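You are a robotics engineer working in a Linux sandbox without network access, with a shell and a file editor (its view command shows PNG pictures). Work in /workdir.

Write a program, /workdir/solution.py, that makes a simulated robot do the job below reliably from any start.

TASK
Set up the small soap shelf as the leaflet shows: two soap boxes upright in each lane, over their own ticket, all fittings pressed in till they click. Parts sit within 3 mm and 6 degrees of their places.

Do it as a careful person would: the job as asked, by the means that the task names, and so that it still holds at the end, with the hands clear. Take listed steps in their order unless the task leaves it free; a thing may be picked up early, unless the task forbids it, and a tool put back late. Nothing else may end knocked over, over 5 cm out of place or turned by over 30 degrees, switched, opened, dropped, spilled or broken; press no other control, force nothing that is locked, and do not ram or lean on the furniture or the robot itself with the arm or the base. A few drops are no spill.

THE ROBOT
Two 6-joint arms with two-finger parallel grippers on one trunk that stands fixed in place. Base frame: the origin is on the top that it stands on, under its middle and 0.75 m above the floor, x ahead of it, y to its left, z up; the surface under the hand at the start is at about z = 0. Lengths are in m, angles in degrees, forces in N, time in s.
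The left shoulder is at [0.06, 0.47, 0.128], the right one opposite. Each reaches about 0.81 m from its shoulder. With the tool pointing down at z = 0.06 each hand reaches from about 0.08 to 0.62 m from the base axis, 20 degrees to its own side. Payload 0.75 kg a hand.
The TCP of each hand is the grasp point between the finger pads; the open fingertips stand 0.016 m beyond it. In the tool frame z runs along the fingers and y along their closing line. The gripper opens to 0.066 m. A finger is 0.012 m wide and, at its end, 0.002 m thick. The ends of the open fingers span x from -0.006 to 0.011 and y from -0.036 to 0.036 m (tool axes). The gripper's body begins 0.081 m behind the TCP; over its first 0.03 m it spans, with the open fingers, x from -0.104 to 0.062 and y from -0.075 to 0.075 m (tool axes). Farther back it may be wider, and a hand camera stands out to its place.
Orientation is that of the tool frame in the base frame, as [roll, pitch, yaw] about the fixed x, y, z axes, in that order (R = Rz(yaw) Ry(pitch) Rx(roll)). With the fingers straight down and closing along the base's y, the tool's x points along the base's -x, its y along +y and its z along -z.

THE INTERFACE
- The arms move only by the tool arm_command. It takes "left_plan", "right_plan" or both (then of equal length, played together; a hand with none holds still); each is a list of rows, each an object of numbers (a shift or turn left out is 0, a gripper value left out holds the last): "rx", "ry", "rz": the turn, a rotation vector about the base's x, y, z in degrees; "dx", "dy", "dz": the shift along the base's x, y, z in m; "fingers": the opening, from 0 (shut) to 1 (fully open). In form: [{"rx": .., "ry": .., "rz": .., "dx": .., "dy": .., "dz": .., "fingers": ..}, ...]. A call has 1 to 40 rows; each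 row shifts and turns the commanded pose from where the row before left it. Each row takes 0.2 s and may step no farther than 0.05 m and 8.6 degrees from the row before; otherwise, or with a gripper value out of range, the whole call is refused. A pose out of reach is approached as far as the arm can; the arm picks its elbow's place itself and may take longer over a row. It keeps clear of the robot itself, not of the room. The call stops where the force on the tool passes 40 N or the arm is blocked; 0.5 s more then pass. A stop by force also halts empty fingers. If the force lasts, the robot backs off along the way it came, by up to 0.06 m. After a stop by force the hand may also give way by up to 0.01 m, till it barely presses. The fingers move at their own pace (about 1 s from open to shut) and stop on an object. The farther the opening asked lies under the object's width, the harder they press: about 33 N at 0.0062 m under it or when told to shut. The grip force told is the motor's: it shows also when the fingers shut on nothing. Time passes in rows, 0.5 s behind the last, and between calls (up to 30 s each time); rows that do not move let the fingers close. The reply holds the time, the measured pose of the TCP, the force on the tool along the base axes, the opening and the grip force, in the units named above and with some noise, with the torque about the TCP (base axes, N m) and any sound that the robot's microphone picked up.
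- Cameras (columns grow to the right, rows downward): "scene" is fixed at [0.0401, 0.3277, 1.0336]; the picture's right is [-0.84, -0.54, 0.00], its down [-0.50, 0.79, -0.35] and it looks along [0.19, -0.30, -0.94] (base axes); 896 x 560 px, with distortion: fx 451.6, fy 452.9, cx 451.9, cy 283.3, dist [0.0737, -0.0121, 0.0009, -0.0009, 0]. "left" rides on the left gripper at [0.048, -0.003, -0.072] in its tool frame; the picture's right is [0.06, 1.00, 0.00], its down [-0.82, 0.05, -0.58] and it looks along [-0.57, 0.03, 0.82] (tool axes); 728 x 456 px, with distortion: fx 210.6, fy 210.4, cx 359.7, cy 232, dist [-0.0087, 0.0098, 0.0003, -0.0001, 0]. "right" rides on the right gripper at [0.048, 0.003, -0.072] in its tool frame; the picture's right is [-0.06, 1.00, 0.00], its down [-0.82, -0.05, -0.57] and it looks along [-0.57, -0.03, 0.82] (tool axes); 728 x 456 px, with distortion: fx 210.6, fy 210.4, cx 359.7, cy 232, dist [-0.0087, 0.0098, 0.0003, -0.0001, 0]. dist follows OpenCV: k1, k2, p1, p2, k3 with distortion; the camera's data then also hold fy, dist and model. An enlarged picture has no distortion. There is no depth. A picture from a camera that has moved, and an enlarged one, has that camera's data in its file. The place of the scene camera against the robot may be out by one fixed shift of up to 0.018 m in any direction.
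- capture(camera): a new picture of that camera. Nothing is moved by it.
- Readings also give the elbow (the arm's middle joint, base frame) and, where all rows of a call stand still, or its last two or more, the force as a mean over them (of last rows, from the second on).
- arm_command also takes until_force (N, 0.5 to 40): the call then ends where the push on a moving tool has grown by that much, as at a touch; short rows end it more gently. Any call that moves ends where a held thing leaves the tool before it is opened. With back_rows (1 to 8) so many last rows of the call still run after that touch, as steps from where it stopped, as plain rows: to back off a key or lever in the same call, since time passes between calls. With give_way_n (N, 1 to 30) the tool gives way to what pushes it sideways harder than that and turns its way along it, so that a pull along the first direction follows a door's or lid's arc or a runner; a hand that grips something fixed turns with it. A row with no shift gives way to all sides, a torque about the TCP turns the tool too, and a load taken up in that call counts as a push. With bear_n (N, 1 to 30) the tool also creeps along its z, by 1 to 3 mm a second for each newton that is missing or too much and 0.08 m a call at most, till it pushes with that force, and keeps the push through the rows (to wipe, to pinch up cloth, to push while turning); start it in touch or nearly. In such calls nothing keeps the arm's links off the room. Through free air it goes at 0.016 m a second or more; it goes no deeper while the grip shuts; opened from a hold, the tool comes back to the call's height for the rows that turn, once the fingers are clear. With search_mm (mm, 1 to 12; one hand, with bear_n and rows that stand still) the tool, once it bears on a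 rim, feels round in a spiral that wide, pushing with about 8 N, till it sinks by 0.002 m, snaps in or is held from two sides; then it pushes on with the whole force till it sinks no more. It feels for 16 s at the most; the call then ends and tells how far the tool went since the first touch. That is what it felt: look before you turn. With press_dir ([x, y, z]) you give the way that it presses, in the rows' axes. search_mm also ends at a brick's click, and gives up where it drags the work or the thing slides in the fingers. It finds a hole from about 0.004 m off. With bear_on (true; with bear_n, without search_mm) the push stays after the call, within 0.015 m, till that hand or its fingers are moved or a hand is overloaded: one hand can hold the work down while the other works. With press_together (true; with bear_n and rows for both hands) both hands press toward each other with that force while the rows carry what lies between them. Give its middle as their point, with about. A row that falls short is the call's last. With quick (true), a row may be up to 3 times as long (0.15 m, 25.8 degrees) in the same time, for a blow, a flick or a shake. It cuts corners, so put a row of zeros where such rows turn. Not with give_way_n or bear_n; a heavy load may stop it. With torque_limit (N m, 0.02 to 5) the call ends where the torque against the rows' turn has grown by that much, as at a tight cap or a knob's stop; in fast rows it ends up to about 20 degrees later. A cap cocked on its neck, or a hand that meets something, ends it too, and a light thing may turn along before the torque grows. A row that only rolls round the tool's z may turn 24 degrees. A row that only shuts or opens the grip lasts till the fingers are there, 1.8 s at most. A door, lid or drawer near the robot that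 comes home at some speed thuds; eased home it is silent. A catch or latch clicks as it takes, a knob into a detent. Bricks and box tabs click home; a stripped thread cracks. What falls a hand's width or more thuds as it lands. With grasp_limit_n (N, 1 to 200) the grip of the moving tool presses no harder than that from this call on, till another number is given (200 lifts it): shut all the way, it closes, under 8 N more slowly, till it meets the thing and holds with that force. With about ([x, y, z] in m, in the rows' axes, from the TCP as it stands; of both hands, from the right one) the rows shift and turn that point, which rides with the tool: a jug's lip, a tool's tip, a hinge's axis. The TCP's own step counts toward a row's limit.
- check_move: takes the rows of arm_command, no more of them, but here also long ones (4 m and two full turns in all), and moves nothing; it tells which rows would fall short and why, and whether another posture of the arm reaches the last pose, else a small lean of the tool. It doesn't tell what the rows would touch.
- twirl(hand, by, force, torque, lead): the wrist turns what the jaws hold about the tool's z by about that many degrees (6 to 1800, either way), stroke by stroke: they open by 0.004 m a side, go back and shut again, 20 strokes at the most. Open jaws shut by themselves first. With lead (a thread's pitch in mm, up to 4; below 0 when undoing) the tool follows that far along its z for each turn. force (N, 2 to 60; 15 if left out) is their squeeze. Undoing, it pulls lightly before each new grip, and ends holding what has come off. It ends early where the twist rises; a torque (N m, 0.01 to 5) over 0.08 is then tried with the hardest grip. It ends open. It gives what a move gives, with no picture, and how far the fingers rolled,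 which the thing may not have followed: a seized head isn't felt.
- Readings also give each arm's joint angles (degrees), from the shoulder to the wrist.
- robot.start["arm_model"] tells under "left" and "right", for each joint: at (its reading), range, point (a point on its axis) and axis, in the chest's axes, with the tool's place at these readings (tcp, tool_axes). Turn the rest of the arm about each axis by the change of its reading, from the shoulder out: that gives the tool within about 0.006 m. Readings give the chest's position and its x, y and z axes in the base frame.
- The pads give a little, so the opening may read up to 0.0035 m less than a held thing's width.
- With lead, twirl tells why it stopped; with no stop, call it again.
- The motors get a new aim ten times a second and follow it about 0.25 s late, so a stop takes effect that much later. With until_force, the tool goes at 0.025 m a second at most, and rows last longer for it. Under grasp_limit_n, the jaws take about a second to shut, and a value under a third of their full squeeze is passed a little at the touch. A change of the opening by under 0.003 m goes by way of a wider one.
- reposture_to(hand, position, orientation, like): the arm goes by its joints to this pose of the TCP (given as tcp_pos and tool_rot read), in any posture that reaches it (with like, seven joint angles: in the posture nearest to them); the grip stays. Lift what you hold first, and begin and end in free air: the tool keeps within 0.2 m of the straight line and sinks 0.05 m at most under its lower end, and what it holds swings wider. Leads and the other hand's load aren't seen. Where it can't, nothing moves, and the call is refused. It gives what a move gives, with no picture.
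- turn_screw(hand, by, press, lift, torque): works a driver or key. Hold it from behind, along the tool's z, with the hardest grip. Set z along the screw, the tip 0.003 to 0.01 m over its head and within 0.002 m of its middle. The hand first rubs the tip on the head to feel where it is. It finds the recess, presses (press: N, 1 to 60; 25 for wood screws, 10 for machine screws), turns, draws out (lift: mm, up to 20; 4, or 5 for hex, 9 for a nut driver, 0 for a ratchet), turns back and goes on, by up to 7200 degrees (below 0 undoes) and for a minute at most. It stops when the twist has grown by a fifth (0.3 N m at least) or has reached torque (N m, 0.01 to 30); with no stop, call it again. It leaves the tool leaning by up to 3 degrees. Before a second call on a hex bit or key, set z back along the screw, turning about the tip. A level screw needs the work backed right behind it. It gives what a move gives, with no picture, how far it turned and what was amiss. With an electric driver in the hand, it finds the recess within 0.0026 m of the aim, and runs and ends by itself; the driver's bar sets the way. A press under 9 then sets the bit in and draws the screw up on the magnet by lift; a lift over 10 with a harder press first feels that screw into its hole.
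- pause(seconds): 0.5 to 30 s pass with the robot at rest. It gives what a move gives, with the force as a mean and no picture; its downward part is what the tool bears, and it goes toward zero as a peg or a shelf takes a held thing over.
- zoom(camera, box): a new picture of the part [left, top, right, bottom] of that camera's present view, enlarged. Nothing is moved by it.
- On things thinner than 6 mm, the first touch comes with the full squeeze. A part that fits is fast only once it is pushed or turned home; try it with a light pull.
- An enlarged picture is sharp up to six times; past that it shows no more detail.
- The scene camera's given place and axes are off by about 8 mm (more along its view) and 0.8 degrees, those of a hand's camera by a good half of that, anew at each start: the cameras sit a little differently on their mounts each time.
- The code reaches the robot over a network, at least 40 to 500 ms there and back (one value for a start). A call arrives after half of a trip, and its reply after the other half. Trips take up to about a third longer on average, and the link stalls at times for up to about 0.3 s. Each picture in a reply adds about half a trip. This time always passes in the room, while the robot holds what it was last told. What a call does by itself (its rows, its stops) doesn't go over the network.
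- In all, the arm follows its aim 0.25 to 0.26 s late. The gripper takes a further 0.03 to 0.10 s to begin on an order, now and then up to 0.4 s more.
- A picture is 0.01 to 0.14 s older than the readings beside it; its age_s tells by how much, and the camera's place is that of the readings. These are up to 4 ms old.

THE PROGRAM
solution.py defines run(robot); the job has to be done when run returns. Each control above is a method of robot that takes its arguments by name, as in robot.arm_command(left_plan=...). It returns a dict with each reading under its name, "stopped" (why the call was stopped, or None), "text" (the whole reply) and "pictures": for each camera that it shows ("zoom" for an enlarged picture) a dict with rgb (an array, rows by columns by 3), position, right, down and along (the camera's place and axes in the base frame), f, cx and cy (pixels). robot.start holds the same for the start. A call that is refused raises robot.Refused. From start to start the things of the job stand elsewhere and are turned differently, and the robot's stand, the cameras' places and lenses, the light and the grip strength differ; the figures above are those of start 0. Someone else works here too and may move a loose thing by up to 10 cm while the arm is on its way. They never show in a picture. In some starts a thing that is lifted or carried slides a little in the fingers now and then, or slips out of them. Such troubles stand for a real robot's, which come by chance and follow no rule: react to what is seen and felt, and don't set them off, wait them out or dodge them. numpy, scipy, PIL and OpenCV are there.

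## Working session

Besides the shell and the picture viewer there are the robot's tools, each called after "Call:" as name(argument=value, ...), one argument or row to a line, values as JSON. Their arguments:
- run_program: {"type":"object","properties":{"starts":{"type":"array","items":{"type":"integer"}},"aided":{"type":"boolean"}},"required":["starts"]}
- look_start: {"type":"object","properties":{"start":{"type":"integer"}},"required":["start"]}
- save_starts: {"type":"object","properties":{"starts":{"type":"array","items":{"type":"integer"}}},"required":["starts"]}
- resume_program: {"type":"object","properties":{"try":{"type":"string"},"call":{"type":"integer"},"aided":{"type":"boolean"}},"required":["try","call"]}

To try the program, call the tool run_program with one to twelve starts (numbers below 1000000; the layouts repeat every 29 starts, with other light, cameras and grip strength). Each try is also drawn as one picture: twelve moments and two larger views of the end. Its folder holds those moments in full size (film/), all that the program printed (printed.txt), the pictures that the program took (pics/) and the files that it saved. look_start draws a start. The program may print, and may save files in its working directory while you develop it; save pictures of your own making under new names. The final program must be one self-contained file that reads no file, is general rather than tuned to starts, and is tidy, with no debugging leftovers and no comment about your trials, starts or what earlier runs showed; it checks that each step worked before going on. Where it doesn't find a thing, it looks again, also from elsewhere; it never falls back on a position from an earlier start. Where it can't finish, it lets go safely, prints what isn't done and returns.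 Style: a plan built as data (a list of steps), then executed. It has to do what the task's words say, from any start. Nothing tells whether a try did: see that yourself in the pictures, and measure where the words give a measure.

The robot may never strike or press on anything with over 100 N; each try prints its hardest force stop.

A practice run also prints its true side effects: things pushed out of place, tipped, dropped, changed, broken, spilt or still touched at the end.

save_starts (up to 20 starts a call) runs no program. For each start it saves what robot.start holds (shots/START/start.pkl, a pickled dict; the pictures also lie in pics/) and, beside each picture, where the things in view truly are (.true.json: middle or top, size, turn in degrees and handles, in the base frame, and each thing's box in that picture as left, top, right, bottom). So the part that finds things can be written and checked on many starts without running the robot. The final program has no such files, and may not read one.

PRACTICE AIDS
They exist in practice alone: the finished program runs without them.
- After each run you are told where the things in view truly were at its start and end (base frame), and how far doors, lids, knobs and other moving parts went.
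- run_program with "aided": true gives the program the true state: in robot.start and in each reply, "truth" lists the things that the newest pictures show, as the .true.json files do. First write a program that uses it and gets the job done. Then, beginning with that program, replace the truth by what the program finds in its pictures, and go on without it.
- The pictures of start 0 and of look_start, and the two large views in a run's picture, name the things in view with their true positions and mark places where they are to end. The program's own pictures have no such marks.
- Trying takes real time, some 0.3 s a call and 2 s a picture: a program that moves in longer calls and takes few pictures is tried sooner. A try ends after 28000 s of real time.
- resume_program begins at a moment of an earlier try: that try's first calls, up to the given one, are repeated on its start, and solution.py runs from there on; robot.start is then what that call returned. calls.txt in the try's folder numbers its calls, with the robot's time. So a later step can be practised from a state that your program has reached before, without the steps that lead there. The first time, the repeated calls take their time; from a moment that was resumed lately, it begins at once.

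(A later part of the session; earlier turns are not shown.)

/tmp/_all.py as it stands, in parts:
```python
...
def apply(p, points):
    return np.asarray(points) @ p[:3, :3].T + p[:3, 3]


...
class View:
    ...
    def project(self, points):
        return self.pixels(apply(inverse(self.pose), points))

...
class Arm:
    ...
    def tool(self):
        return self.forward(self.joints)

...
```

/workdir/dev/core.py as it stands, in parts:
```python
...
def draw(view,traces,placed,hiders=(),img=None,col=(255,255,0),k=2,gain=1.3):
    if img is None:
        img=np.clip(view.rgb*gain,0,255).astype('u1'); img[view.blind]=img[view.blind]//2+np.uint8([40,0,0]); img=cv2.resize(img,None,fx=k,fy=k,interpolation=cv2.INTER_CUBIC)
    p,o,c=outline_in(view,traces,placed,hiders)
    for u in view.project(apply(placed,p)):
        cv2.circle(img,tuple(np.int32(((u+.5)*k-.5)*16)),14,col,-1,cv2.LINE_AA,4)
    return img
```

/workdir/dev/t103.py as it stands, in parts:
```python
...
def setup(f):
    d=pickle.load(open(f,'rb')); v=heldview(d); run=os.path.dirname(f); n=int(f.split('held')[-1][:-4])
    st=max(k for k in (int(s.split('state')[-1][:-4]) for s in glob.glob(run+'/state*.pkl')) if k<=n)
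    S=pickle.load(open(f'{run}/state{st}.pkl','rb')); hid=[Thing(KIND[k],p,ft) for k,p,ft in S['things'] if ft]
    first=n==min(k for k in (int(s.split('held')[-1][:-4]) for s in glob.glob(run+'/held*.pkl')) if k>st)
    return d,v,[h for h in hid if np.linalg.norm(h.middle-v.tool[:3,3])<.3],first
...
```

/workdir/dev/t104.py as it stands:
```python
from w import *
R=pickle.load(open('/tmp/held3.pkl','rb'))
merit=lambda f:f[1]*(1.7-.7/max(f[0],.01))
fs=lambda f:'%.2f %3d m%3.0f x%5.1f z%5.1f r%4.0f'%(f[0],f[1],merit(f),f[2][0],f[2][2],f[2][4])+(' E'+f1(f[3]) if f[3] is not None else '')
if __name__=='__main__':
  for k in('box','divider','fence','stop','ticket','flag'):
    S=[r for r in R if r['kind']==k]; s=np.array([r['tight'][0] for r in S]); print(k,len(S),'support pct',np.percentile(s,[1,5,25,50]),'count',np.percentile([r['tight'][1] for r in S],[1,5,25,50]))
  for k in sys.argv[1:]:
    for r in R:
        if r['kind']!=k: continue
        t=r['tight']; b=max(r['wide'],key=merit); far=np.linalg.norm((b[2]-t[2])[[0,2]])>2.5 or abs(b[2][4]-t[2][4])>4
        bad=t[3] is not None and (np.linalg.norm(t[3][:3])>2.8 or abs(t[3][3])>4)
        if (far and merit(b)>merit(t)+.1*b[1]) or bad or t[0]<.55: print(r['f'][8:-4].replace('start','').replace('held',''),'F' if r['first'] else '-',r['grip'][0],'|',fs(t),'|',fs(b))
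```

```bash
cd /workdir/dev; python3 t104.py ticket stop | tail -n +7
```

```text
017_0/550 F 0 | 0.79  56 m 46 x  0.2 z  0.7 r   2 E[-0.7 0.4 1.5 -2.5] | 0.82  61 m 52 x -1.1 z  3.9 r   5 E[-1.2 2.2 4.6 -5.2]
017_1/485 F 0 | 1.00  67 m 67 x -0.5 z  0.8 r   1 E[-1.0 1.4 2.9 -1.4] | 1.00  67 m 67 x -0.5 z  1.0 r   2 E[-1.0 1.5 3.1 -1.8]
017_2/525 F 0 | 0.98  46 m 45 x  0.2 z  0.7 r  -0 | 1.00  51 m 51 x  3.0 z  4.3 r -24
018_3/502 F 0 | 0.55  42 m 17 x -1.3 z  3.5 r  -1 | 0.65  51 m 31 x -3.1 z  8.5 r  -5
018_3/505 - 0 | 0.66  53 m 34 x  1.5 z -1.0 r   1 | 0.84  66 m 57 x  1.4 z -4.7 r   5
018_5/545 F 1 | 0.83  55 m 47 x  0.1 z  1.9 r  -0 E[0.0 1.4 2.9 -0.7] | 0.87  60 m 54 x -0.8 z  3.7 r  -3 E[-0.3 1.3 3.8 -2.9]
018_6/607 F 0 | 0.89  42 m 38 x -0.1 z  2.9 r   0 | 0.92  46 m 43 x  0.9 z  4.6 r -10
018_6/610 - 0 | 0.81  63 m 52 x -0.2 z  0.6 r  -1 | 1.00  79 m 79 x -3.4 z -2.2 r  15
018_6/93 F 0 | 0.96  74 m 72 x -2.0 z  1.5 r  -0 E[0.4 3.5 1.6 0.4] | 0.97  76 m 75 x -3.5 z  4.4 r   1 E[0.4 4.1 4.8 0.3]
019_9/527 F 0 | 0.88  60 m 54 x -1.0 z  1.4 r  -0 | 0.95  71 m 68 x  0.8 z -2.1 r  -5
029_8/567 - 0 | 0.58  43 m 21 x -0.8 z  0.7 r  -0 | 0.99  74 m 73 x -1.2 z -3.1 r   7
030_12/527 - 0 | 0.91  43 m 40 x -0.3 z  0.8 r   0 E[-0.8 0.8 0.7 0.8] | 0.94  48 m 46 x  2.7 z  3.5 r -25 E[-0.7 6.2 2.5 -23.8]
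030_12/574 - 0 | 0.63  51 m 30 x -0.0 z  0.3 r  -0 E[-2.0 2.7 3.7 8.9] | 0.99  79 m 78 x -2.2 z -1.6 r   9 E[-1.9 0.5 1.8 0.2]
030_12/601 F 0 | 1.00  79 m 79 x -0.6 z  1.2 r   0 E[0.6 -1.3 3.5 0.6] | 1.00  79 m 79 x -0.6 z  1.2 r   0 E[0.6 -1.2 3.5 0.7]
030_13/511 F 0 | 0.96  64 m 62 x -1.1 z  1.3 r   1 E[-0.4 1.9 2.3 -1.1] | 0.91  68 m 63 x  0.7 z -2.6 r  -4 E[-0.6 -0.2 -1.6 -4.4]
030_13/548 - 0 | 0.84  41 m 35 x -0.0 z  0.3 r   0 | 0.92  46 m 43 x  0.4 z  4.8 r  88
032_12/462 F 0 | 0.91  43 m 40 x -0.7 z  1.3 r  -0 E[0.7 0.8 1.3 -0.3] | 1.00  48 m 48 x  1.3 z  0.5 r -14 E[0.5 4.0 0.5 -13.6]
037_36/510 F 0 | 0.96  45 m 44 x  0.3 z  1.2 r  -0 E[-0.6 0.5 2.2 -0.2] | 1.00  49 m 49 x  2.4 z  4.1 r -24 E[-0.6 6.4 3.9 -23.8]
037_36/520 - 0 | 0.98  46 m 45 x -0.3 z  0.8 r  -0 E[0.0 0.7 2.9 -0.4] | 1.00  50 m 50 x  2.1 z  3.4 r -24 E[-0.1 6.9 4.2 -24.3]
037_40/507 - 0 | 0.76  52 m 41 x -0.6 z  1.6 r   1 E[0.5 0.6 2.3 -0.2] | 0.80  59 m 48 x  2.6 z -6.4 r  -4 E[0.5 -2.7 -6.0 -3.1]
037_42/553 F 0 | 0.95  70 m 67 x  1.9 z -0.0 r   2 E[-0.4 3.0 4.5 -1.8] | 0.99  72 m 71 x  2.3 z -0.8 r   2 E[-0.4 2.6 3.7 -2.1]
037_45/518 F 1 | 0.17  12 m-30 x -0.5 z  2.5 r  -0 E[0.7 -2.6 -14.2 36.8] | 0.91  71 m 66 x -4.1 z  7.0 r -33 E[1.8 -1.7 -0.3 3.8]
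037_45/521 - 1 | 0.54  38 m 15 x -1.3 z  1.9 r  -1 E[-1.2 -1.6 0.7 21.0] | 0.94  73 m 70 x  3.4 z  1.0 r -18 E[2.2 -1.6 1.1 4.4]
037_47/565 F 0 | 0.93  69 m 66 x  0.9 z  0.4 r   1 E[-0.8 3.3 5.1 -1.3] | 1.00  73 m 73 x  3.0 z -3.2 r   0 E[-0.3 1.1 1.6 -0.1]
041_45/518 F 1 | 0.36  25 m -6 x -1.6 z  4.4 r  -0 E[-0.7 -1.0 -5.3 19.0] | 0.91  69 m 64 x -1.9 z  3.7 r -21 E[2.0 -0.8 -0.7 -0.8]
041_45/521 - 1 | 0.84  66 m 57 x  0.3 z  3.0 r  -1 E[3.0 -1.8 1.0 1.7] | 0.91  73 m 68 x  1.1 z  2.7 r  -5 E[4.0 -1.8 1.0 -1.8]
043_59/523 F 0 | 0.77  54 m 43 x -0.3 z  0.8 r   0 E[0.8 1.4 2.4 -0.3] | 0.86  59 m 52 x  0.4 z -0.6 r   0 E[0.8 0.7 1.0 -0.3]
043_59/567 F 0 | 0.88  67 m 61 x -1.1 z  1.7 r  -0 | 0.94  72 m 68 x  0.2 z  0.6 r  -5
043_62/628 - 0 | 0.88  42 m 38 x  0.3 z  1.2 r  -0 | 1.00  49 m 49 x -0.8 z  4.8 r  -0
043_63/611 F 1 | 0.92  56 m 52 x  0.8 z  2.2 r  -0 E[0.3 1.7 3.5 0.5] | 0.92  56 m 52 x  0.7 z  2.4 r  -0 E[0.2 1.7 3.6 0.3]
043_63/676 F 0 | 0.76  13 m 10 x  0.2 z  0.8 r   0 E[-0.1 0.0 1.3 -0.3] | 0.88  15 m 14 x  2.1 z -1.0 r -13 E[0.1 3.1 -0.2 -12.9]
043_63/741 - 0 | 0.98  41 m 40 x -1.7 z  2.9 r  -0 | 1.00  45 m 45 x -0.8 z  5.0 r -11
043_63/788 F 0 | 1.00  16 m 16 x  0.9 z  1.2 r   0 | 0.98  41 m 40 x  0.4 z  2.0 r   8
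043_64/652 F 0 | 0.93  38 m 36 x -1.2 z  2.3 r  -0 | 0.90  44 m 40 x  1.8 z  3.6 r  60
043_64/93 F 0 | 0.99  86 m 85 x  0.0 z  0.1 r   0 E[-2.2 -6.2 0.3 -0.1] | 1.00  86 m 86 x  0.1 z -0.2 r   0 E[-2.1 -5.9 0.1 -0.3]
047_65/560 F 0 | 0.98  46 m 45 x  0.2 z  0.8 r   0 | 1.00  51 m 51 x  2.5 z  4.2 r -22
047_65/581 F 0 | 0.70  33 m 23 x  0.3 z  1.9 r   0 | 0.81  38 m 32 x  2.1 z  6.1 r -20
047_69/560 F 0 | 0.76  34 m 26 x  0.9 z  1.2 r   0 | 0.83  38 m 32 x -0.5 z  0.7 r  10
047_69/583 F 0 | 0.74  35 m 27 x  0.5 z  2.2 r   0 | 0.80  40 m 33 x -0.0 z  7.3 r  89
047_70/521 F 0 | 0.94  45 m 43 x  0.1 z  0.9 r   0 E[0.5 1.1 0.9 -0.4] | 0.98  50 m 49 x  2.7 z  3.5 r -24 E[0.6 6.3 2.4 -24.6]
047_71/541 F 0 | 0.81  58 m 48 x -0.5 z  2.3 r   2 E[-0.1 1.5 2.5 -1.9] | 0.82  59 m 50 x -0.7 z  3.2 r   3 E[-0.0 1.9 3.3 -3.0]
049_21/519 F 0 | 0.94  44 m 42 x  0.1 z  1.5 r  -0 | 1.00  51 m 51 x  2.8 z  4.2 r -24
049_21/539 F 0 | 0.64  49 m 29 x -0.8 z  1.9 r  -0 | 0.88  78 m 70 x -3.7 z 14.6 r  -9
049_21/576 - 0 | 0.80  74 m 61 x -0.7 z -0.7 r   1 | 0.95  73 m 70 x  0.2 z-14.2 r   9
049_23/613 F 0 | 0.74  58 m 44 x -0.9 z  3.3 r  -1 | 0.84  67 m 58 x  0.1 z  4.3 r -12
049_27/613 F 0 | 0.91  42 m 39 x -0.8 z  1.8 r  -0 | 1.00  48 m 48 x  2.6 z  3.1 r -26
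017_0/528 F 0 | 0.97  86 m 84 x  0.9 z  0.2 r   0 E[-1.2 -0.3 2.6 0.6] | 0.97  87 m 85 x  1.1 z -0.1 r   0 E[-1.2 -0.1 2.3 0.5]
017_1/447 F 0 | 1.00  66 m 66 x -0.0 z -0.0 r   0 E[-0.4 1.3 4.0 0.5] | 1.00  66 m 66 x -0.1 z  0.1 r   0 E[-0.4 1.4 4.2 0.6]
017_4/517 F 0 | 1.00  57 m 57 x -0.2 z -0.2 r   0 E[-0.0 1.2 3.7 -0.2] | 1.00  57 m 57 x -0.5 z  0.1 r   1 E[0.0 1.6 4.0 -0.5]
018_5/504 F 0 | 0.59  55 m 28 x  1.7 z  0.8 r  -1 | 0.98  93 m 92 x  2.1 z  3.5 r   1
018_6/463 F 0 | 0.98  51 m 50 x  0.2 z -0.3 r   0 E[0.4 1.8 2.3 -0.3] | 0.98  52 m 51 x  1.2 z -1.4 r  -1 E[0.4 1.0 1.0 0.2]
018_6/549 F 0 | 1.00  75 m 75 x -0.1 z -0.6 r   0 E[-2.0 2.8 3.4 0.9] | 1.00  76 m 76 x  0.1 z -1.3 r   0 E[-2.0 2.6 2.7 0.9]
019_17/571 F 1 | 0.96  97 m 94 x -2.8 z  3.9 r  -2 E[2.5 -1.3 3.7 -0.0] | 0.96  97 m 94 x -2.9 z  4.5 r  -2 E[2.5 -1.4 4.4 -0.2]
019_8/491 F 1 | 0.94 103 m 99 x  0.2 z  3.7 r  -0 E[-1.5 -0.8 2.6 0.6] | 0.95 104 m100 x -0.5 z  3.4 r   1 E[-1.6 -0.7 2.3 -1.0]
030_12/493 F 0 | 0.98  97 m 96 x  0.2 z  0.5 r   1 E[-0.8 1.2 2.8 -0.2] | 0.98  98 m 97 x  0.1 z  1.0 r   1 E[-0.8 0.9 3.3 -0.2]
032_15/376 F 0 | 0.06   5 m-54 x -0.0 z  0.1 r   0 E[0.4 1.2 -4.6 12.9] | 0.94 112 m107 x -0.7 z  4.7 r -13 E[0.3 0.8 1.6 0.3]
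032_15/417 F 0 | 0.93  65 m 62 x -0.3 z  0.4 r   0 | 1.00 119 m119 x -0.9 z  2.9 r   1
037_40/461 F 1 | 0.73  83 m 61 x -0.3 z  3.2 r   1 E[1.0 -1.3 4.7 -2.4] | 0.85 103 m 90 x -3.1 z 11.0 r   4 E[-1.2 -1.5 11.9 -4.4]
037_42/453 F 0 | 0.93  89 m 84 x  2.6 z -0.1 r   0 E[0.7 0.1 4.7 -0.2] | 0.99  95 m 94 x  3.3 z -1.9 r   0 E[0.8 0.7 3.0 0.1]
037_42/514 F 1 | 1.00  81 m 81 x  1.4 z  0.3 r   0 E[1.6 -0.0 4.4 -0.3] | 1.00  81 m 81 x  1.7 z -0.9 r   0 E[1.6 0.1 3.2 -0.3]
037_47/426 F 0 | 0.93  88 m 83 x  2.5 z -0.3 r   1 E[0.1 -0.8 5.1 -0.9] | 0.96  91 m 88 x  3.6 z -2.7 r   1 E[0.1 0.3 2.7 -1.0]
037_47/436 - 0 | 0.93  87 m 82 x  0.5 z -1.0 r   1 E[0.2 -0.5 3.8 -1.0] | 0.96  89 m 86 x  1.3 z -2.8 r   1 E[0.3 0.3 2.0 -1.1]
037_47/443 - 0 | 0.92  86 m 81 x  0.2 z -0.7 r   0 E[0.0 -0.4 2.9 0.2] | 0.93  87 m 82 x  0.7 z -1.8 r   0 E[0.0 0.2 1.8 0.2]
037_47/450 - 0 | 0.97  90 m 88 x  0.3 z -0.4 r   0 E[0.2 -0.2 2.8 0.8] | 0.97  91 m 89 x  0.4 z -0.7 r   0 E[0.2 0.0 2.4 0.7]
037_47/474 F 0 | 0.83  63 m 54 x  0.5 z -0.3 r   2 | 1.00  76 m 76 x  2.5 z -2.9 r   0
037_47/486 - 0 | 0.36  27 m -6 x -0.2 z -0.8 r  -0 | 0.98  62 m 61 x -0.3 z -2.6 r -11
037_47/508 F 0 | 0.91  89 m 83 x  2.4 z -0.9 r   0 E[-0.3 -1.9 4.3 0.2] | 0.96  94 m 91 x  3.6 z -3.5 r   0 E[-0.2 -0.4 1.8 0.4]
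037_47/529 F 1 | 0.96  76 m 74 x  1.3 z  1.1 r   0 E[3.5 -1.2 5.1 -0.8] | 1.00  80 m 80 x  0.2 z -1.3 r   4 E[3.9 -1.1 3.3 -3.9]
037_48/468 F 0 | 0.58  45 m 23 x  1.2 z  0.4 r  -3 | 1.00  76 m 76 x -1.7 z  6.2 r  -8
037_48/471 - 0 | 0.78  59 m 47 x -0.3 z  0.7 r  -0 | 1.00  76 m 76 x -1.9 z  5.7 r  -2
043_58/482 F 0 | 0.96  86 m 83 x -0.1 z  0.6 r   0 E[-1.8 0.8 2.3 -0.3] | 0.97  86 m 84 x -0.2 z  0.9 r   0 E[-1.8 0.7 2.6 -0.3]
043_59/481 F 0 | 1.00  75 m 75 x  0.2 z  0.0 r   0 E[0.6 1.8 3.7 0.2] | 1.00  75 m 75 x  0.3 z  0.0 r   0 E[0.6 1.7 3.7 0.2]
043_60/503 - 0 | 0.14  14 m-46 x -0.2 z  0.1 r  -0 E[-0.2 1.9 1.6 9.9] | 1.00 100 m100 x -2.2 z  0.3 r -10 E[-0.1 -1.4 2.7 0.3]
043_60/506 - 0 | 0.83  83 m 71 x  0.4 z  0.2 r   1 E[0.1 -1.2 2.8 -1.4] | 0.86  86 m 76 x  0.4 z  0.4 r   1 E[0.1 -1.3 3.0 -1.5]
043_61/499 F 0 | 0.82  42 m 36 x  0.1 z -0.0 r   0 | 0.96  49 m 48 x  2.8 z -1.7 r  -3
043_62/522 F 0 | 1.00  63 m 63 x  0.2 z  0.2 r   0 E[-0.2 2.7 2.4 -0.1] | 1.00  65 m 65 x -0.8 z  1.1 r   1 E[-0.2 3.8 3.2 -1.3]
043_64/514 F 0 | 0.98  44 m 43 x  0.2 z -0.3 r   1 E[-0.1 1.5 2.9 -1.0] | 0.98  44 m 43 x  0.6 z -0.8 r   1 E[-0.1 1.2 2.2 -0.9]
043_64/537 F 0 | 1.00  76 m 76 x -0.6 z -0.6 r   1 E[-0.6 1.7 4.7 0.1] | 1.00  76 m 76 x -0.6 z -1.2 r   0 E[-0.6 1.5 4.3 0.3]
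043_64/572 - 0 | 0.22  22 m-32 x -0.2 z  0.4 r  -0 E[-0.9 3.5 2.9 9.6] | 0.95  86 m 82 x -3.6 z -1.7 r  -9 E[-0.6 -0.5 1.2 1.1]
043_64/575 - 0 | 0.99  91 m 90 x -0.2 z  0.1 r  -0 E[4.0 4.7 1.2 0.7] | 0.99  91 m 90 x -0.3 z  0.3 r  -0 E[4.0 4.6 1.4 0.7]
047_66/478 F 0 | 0.66  61 m 39 x -0.2 z -0.1 r  -1 E[-0.2 -0.1 -0.3 2.5] | 0.96  88 m 85 x  0.0 z  2.9 r  -4 E[-0.2 0.0 3.0 0.3]
047_66/501 - 1 | 0.97 108 m106 x -0.3 z  3.2 r  -0 E[-2.7 -1.3 2.1 1.2] | 0.99 111 m110 x -0.7 z  2.5 r   1 E[-2.4 -1.2 1.6 1.3]
047_69/486 F 1 | 0.93 111 m105 x -0.4 z  2.5 r   1 E[0.8 -0.9 3.6 -0.8] | 0.94 111 m106 x  0.1 z  0.9 r   0 E[1.1 -0.7 2.0 -0.6]
047_71/498 F 1 | 0.68  54 m 36 x -1.3 z  3.1 r  -1 E[-0.3 0.4 0.3 4.6] | 0.96  77 m 75 x -1.6 z  4.1 r  -6 E[0.5 0.4 2.5 -0.1]
047_71/501 - 1 | 0.95  76 m 73 x -0.6 z  1.6 r   0 E[0.2 0.4 3.0 0.2] | 0.96  77 m 75 x -0.3 z  0.6 r   0 E[0.4 0.4 2.0 0.3]
049_25/482 F 0 | 0.84  52 m 45 x  0.2 z -0.1 r   0 | 0.95  57 m 55 x  2.9 z -2.8 r  -3
```

```bash
cd /workdir/dev; cat > t105.py <<'E'
from t104 import *
from t103 import setup
rows=[]
for key in sys.argv[1:]:
    r=[r for r in R if key in r['f']][0]; d,v,hid,_=setup(r['f']); K=KIND[d['kind']]; print(key,r['grip'],'down',r['down'],'tight',fs(r['tight']))
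    W=sorted(r['wide'],key=merit,reverse=True); U=[]
    for w in W:
        if all(np.abs(w[2]-u[2]).max()>3 for u in U): U.append(w); print('   ',fs(w))
    c=v.project(apply(v.tool@d['pose'],K.shape.middle))*2
    ims=[cv2.getRectSubPix(draw(v,K.traces,p,hid),(380,380),tuple(map(float,c))) for p in [v.tool@d['pose']]+[u[4] for u in U[:3]]]
    rows.append(np.hstack(ims+[0*ims[0]]*(4-len(ims))))
cv2.imwrite('/tmp/sheet.png',np.vstack(rows)[:,:,::-1])
E
python3 t105.py 049_start21/held539 049_start21/held542 049_start21/held576; sed -n '/call 528/,/#24/p' ../runs/049_start21/log.txt | cut -c1-170 | head -70; ls ../runs/049_start21 | grep held5
```

```text
049_start21/held539 (0, (0, 1, 12)) down [-0.17  0.    0.98] tight 0.64  49 m 29 x -0.8 z  1.9 r  -0
    0.88  78 m 70 x -3.7 z 14.6 r  -9
    0.49  34 m  9 x -3.9 z  1.8 r  23
    0.43  36 m  2 x  1.3 z  3.9 r -10
    0.42  35 m  1 x  3.2 z  4.9 r -21
    0.00   0 m -0 x -0.5 z  3.0 r  60
    0.00   0 m -0 x -0.5 z  3.0 r -60
    0.00   0 m -0 x -0.5 z  3.0 r  88
    0.00   0 m -0 x -0.5 z  3.0 r -88
    0.38  32 m -5 x  2.2 z  3.3 r   1
    0.37  34 m -7 x  5.1 z  5.9 r -36
    0.36  31 m -8 x  0.7 z  3.6 r  13
    0.34  30 m-11 x  5.4 z -2.4 r   0
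    0.01   1 m-52 x -1.5 z  3.5 r  39
049_start21/held542 (0, (0, 1, 12)) down [-0.31 -0.    0.95] tight 0.87  79 m 71 x -0.9 z  3.2 r  -1
    0.87  80 m 72 x -1.4 z  4.2 r  -1
    0.84  79 m 68 x -2.6 z  7.5 r  -2
    0.78  71 m 57 x  0.1 z  3.9 r  -5
    0.70  55 m 38 x -2.2 z  4.0 r -13
    0.51  29 m  9 x  0.7 z  3.8 r  60
    0.44  37 m  4 x -1.1 z  2.1 r -88
    0.40  36 m -2 x -3.4 z  1.9 r -61
    0.39  31 m -3 x -3.7 z  2.2 r  24
    0.38  33 m -5 x  2.8 z -4.1 r   1
    0.36  32 m -8 x -2.5 z  4.3 r  38
    0.36  32 m -8 x -3.5 z  1.9 r -40
    0.15   8 m-24 x  1.8 z  4.4 r  87
049_start21/held576 (0, (0, 1, 12)) down [-0.35 -0.    0.94] tight 0.80  74 m 61 x -0.7 z -0.7 r   1
    0.95  73 m 70 x  0.2 z-14.2 r   9
    0.87  74 m 66 x -0.1 z  0.5 r -11
    0.79  75 m 61 x -1.6 z  0.9 r   1
    0.77  69 m 54 x -0.3 z -2.8 r   2
    0.43  41 m  3 x -1.3 z  4.7 r -24
    0.00   0 m -0 x -1.1 z  2.8 r  60
    0.00   0 m -0 x -1.1 z  2.8 r -88
    0.41  39 m -0 x  0.2 z  3.3 r -40
    0.40  38 m -1 x  2.1 z  3.1 r -58
    0.32  29 m-14 x -5.4 z  0.2 r  90
    0.02   2 m-58 x -2.7 z  2.9 r  24
    0.01   1 m-65 x -3.1 z  3.3 r  39
#21 call 528 t=984 the olive ticket at 0, -64.7 mm on the base right final from [478.0 -219.6 15.5] tips (0, 1, 12) slant 10/10
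  seen 0.88 133 [-1.0 -0.3 -0.0 0.0 0.1 0.8]
    at [0.4 0.7 0.7] [0.2 0.0 0.1] F [-1.0 1.2 2.2] 
    at [1.0 0.0 -0.2] [0.1 0.1 0.1] F [-0.4 0.3 1.1] 
    at [0.3 0.2 -0.5] [0.0 -0.0 -0.1] F [1.3 -1.0 1.7] 
  gripped 52.8 of 54 F 32.9
  held 0.80 94 [0.2 -1.9 -11.4 -8.2 -0.4 -0.1] open 52.8
  TROUBLE at call 539: the olive ticket has slid in the fingers; open 52.8 tips [308.2 41.5 76.3]
  held 0.82 100 [0.1 -0.3 -3.0 -1.0 -0.2 -0.2] open 52.8
  base 0.82 554 [0.6 0.1 -1.1 0.1 -0.1 0.0]
    at [0.7 -0.1 0.9] [0.2 0.7 -0.1] F [-6.2 2.7 -0.6] 
    at [-1.5 0.8 2.2] [0.1 0.6 -0.0] F [7.3 -2.4 0.3] 
    at [-1.7 0.9 1.8] [0.1 0.5 -0.1] F [-0.6 0.9 0.0] 
    at [2.7 -0.5 -1.2] [-0.2 -0.5 -0.2] F [-0.5 1.4 1.3] 
    at [0.9 0.4 0.7] [-0.0 -0.1 -0.2] F [7.2 -2.5 -0.4] 
    at [-0.1 0.1 -0.5] [-0.1 0.0 0.2] F [0.9 -1.1 0.7] 
    at [3.3 -2.4 -6.1] [-0.9 -0.9 -0.2] F [6.4 -2.3 0.6] 
    at [3.0 -2.7 -6.5] [-1.0 -0.8 0.0] F [-2.8 1.8 10.6] 
    at [3.2 -3.1 -6.4] [-1.6 -0.4 -0.2] F [-3.4 4.5 16.1] 
    at [3.1 -3.9 -6.9] [-2.3 -0.1 -0.5] F [-6.7 6.1 19.1] 
    at [3.2 -4.7 -7.0] [-2.9 0.3 -0.8] F [-5.3 6.8 22.0] 
  TROUBLE at call 553: the olive ticket gives way instead of going in; open 52.8 tips [302.1 39.6 31.5]
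  held 0.78 98 [0.4 -0.1 -2.5 -0.6 -0.4 0.2] open 52.8
  base 0.82 554 [0.7 0.1 -0.9 0.1 -0.1 0.1]
    at [1.0 -0.3 -3.4] [-0.2 -0.4 0.1] F [-2.1 1.2 1.0] 
    at [0.6 -0.0 1.7] [0.0 0.0 0.1] F [-1.0 1.3 1.8] 
    at [0.4 0.3 2.3] [0.0 0.1 0.1] F [-0.6 0.7 1.5] 
    at [3.4 -2.7 -5.1] [-0.8 -0.8 -0.2] F [7.0 -2.5 0.6] 
    at [3.2 -6.6 -9.4] [-1.9 -0.6 -0.7] F [-2.9 0.7 8.4] 
  TROUBLE at call 562: the olive ticket gives way instead of going in; open 52.8 tips [300.1 39.8 31.8]
  held 0.78 100 [0.1 -0.2 -1.5 -0.8 -0.2 0.1] open 52.8
  base 0.83 555 [0.5 0.0 -0.9 0.1 -0.1 0.0]
    at [-0.5 0.4 -1.5] [0.2 0.0 -0.0] F [0.8 -0.4 1.1] 
    at [-1.3 -0.5 0.3] [0.0 0.1 0.3] F [-0.1 -0.9 2.3] 
    at [0.5 -0.7 -1.9] [-0.1 -0.4 0.2] F [4.1 -1.0 0.3] 
    at [-1.1 -0.9 2.4] [-0.2 0.2 0.1] F [-1.1 0.4 2.4] 
    at [1.6 -3.3 -3.1] [-0.8 -0.3 0.0] F [3.4 -2.3 0.8] 
    at [2.7 -8.2 -9.2] [-2.1 -0.4 -0.6] F [-0.5 -0.3 2.9] 
  TROUBLE at call 572: the olive ticket gives way instead of going in; open 52.8 tips [298.2 40.3 33.5]
  held 0.75 95 [-0.1 -0.6 0.6 0.4 0.2 0.1] open 52.8
    at [-0.5 -0.1 0.3] [0.2 -0.1 -0.1] F [-1.2 -0.0 2.6] 
    at [0.5 0.1 -0.2] [0.2 -0.1 -0.0] F [-0.6 1.1 2.0] 
    at [0.3 -0.2 -1.6] [-0.4 0.1 -0.0] F [0.4 -0.0 1.7] 
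    at [0.4 -0.4 -1.8] [-0.4 0.1 -0.1] F [-0.3 0.3 2.1] 
    at [0.5 -0.6 -1.9] [-0.5 0.1 -0.1] F [0.0 0.3 1.5] 
    at [0.4 -0.4 -2.1] [-0.4 0.1 -0.1] F [-0.1 0.8 -0.1] released
#22 call 583 t=1114 the olive ticket at 0, -64.7 mm on the base right final from [300.0 -340.0 15.5] tips (0, 1, 12) slant 5/5
  seen 0.43 52 [1.2 13.4 -0.0 -0.0 0.1 -178.6]
  TROUBLE at call 585: the olive ticket is not where it was; open 66.0 tips [298.6 -342.0 56.7]
  world: wanting [] [('olive ticket', '[284.0 -348.0 15.5]', 'up')]
#23 call 595 t=1138 the olive ticket at 0, -64.7 mm on the base right final from [284.0 -348.0 15.5] tips (0, 1, 12) slant 5/5
  seen 0.40 49 [-0.1 -6.1 -0.0 0.1 -0.0 178.3]
  TROUBLE at call 597: the olive ticket is not where it was; open 66.0 tips [281.5 -349.8 59.8]
    tumbled olive ticket [284.9 -347.8 8.5] [0.0 0.4 0.9] 0.66
    tumbled olive ticket [278.5 -351.1 -2.2] [0.0 -0.6 0.8] 0.65
    tumbled olive ticket [278.5 -351.1 -2.2] [0.0 -0.6 0.8] 0.64
    tumbled olive ticket [276.0 -352.7 7.2] [0.0 -1.0 -0.1] 0.68
    tumbled olive ticket [276.0 -352.7 7.2] [0.0 -1.0 -0.1] 0.67
    tumbled olive ticket [276.0 -352.7 7.3] [-0.0 -1.0 -0.1] 0.67
    tumbled olive ticket [276.2 -352.5 6.2] [-0.1 -1.0 -0.0] 0.62
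    tumbled olive ticket [284.9 -347.8 8.5] [0.0 0.4 0.9] 0.66
    tumbled olive ticket [276.0 -352.7 7.2] [0.0 -1.0 -0.1] 0.67
    tumbled olive ticket [276.0 -352.7 7.2] [0.0 -1.0 -0.1] 0.67
    tumbled olive ticket [277.5 -351.9 4.7] [0.0 -0.9 -0.5] 0.64
    tumbled olive ticket [276.0 -352.7 7.3] [-0.0 -1.0 -0.1] 0.68
    tumbled olive ticket [276.2 -352.5 6.2] [-0.1 -1.0 -0.0] 0.62
    tumbled olive ticket [278.5 -350.9 -2.0] [-0.0 0.5 -0.8] 0.67
    tumbled olive ticket [278.5 -351.0 -2.0] [-0.0 0.5 -0.8] 0.67
    tumbled olive ticket [278.4 -351.0 -2.1] [-0.0 0.5 -0.8] 0.68
    tumbled olive ticket [278.5 -351.0 -2.1] [-0.0 0.5 -0.8] 0.68
held519.pkl
held539.pkl
held542.pkl
held557.pkl
held566.pkl
held576.pkl
```

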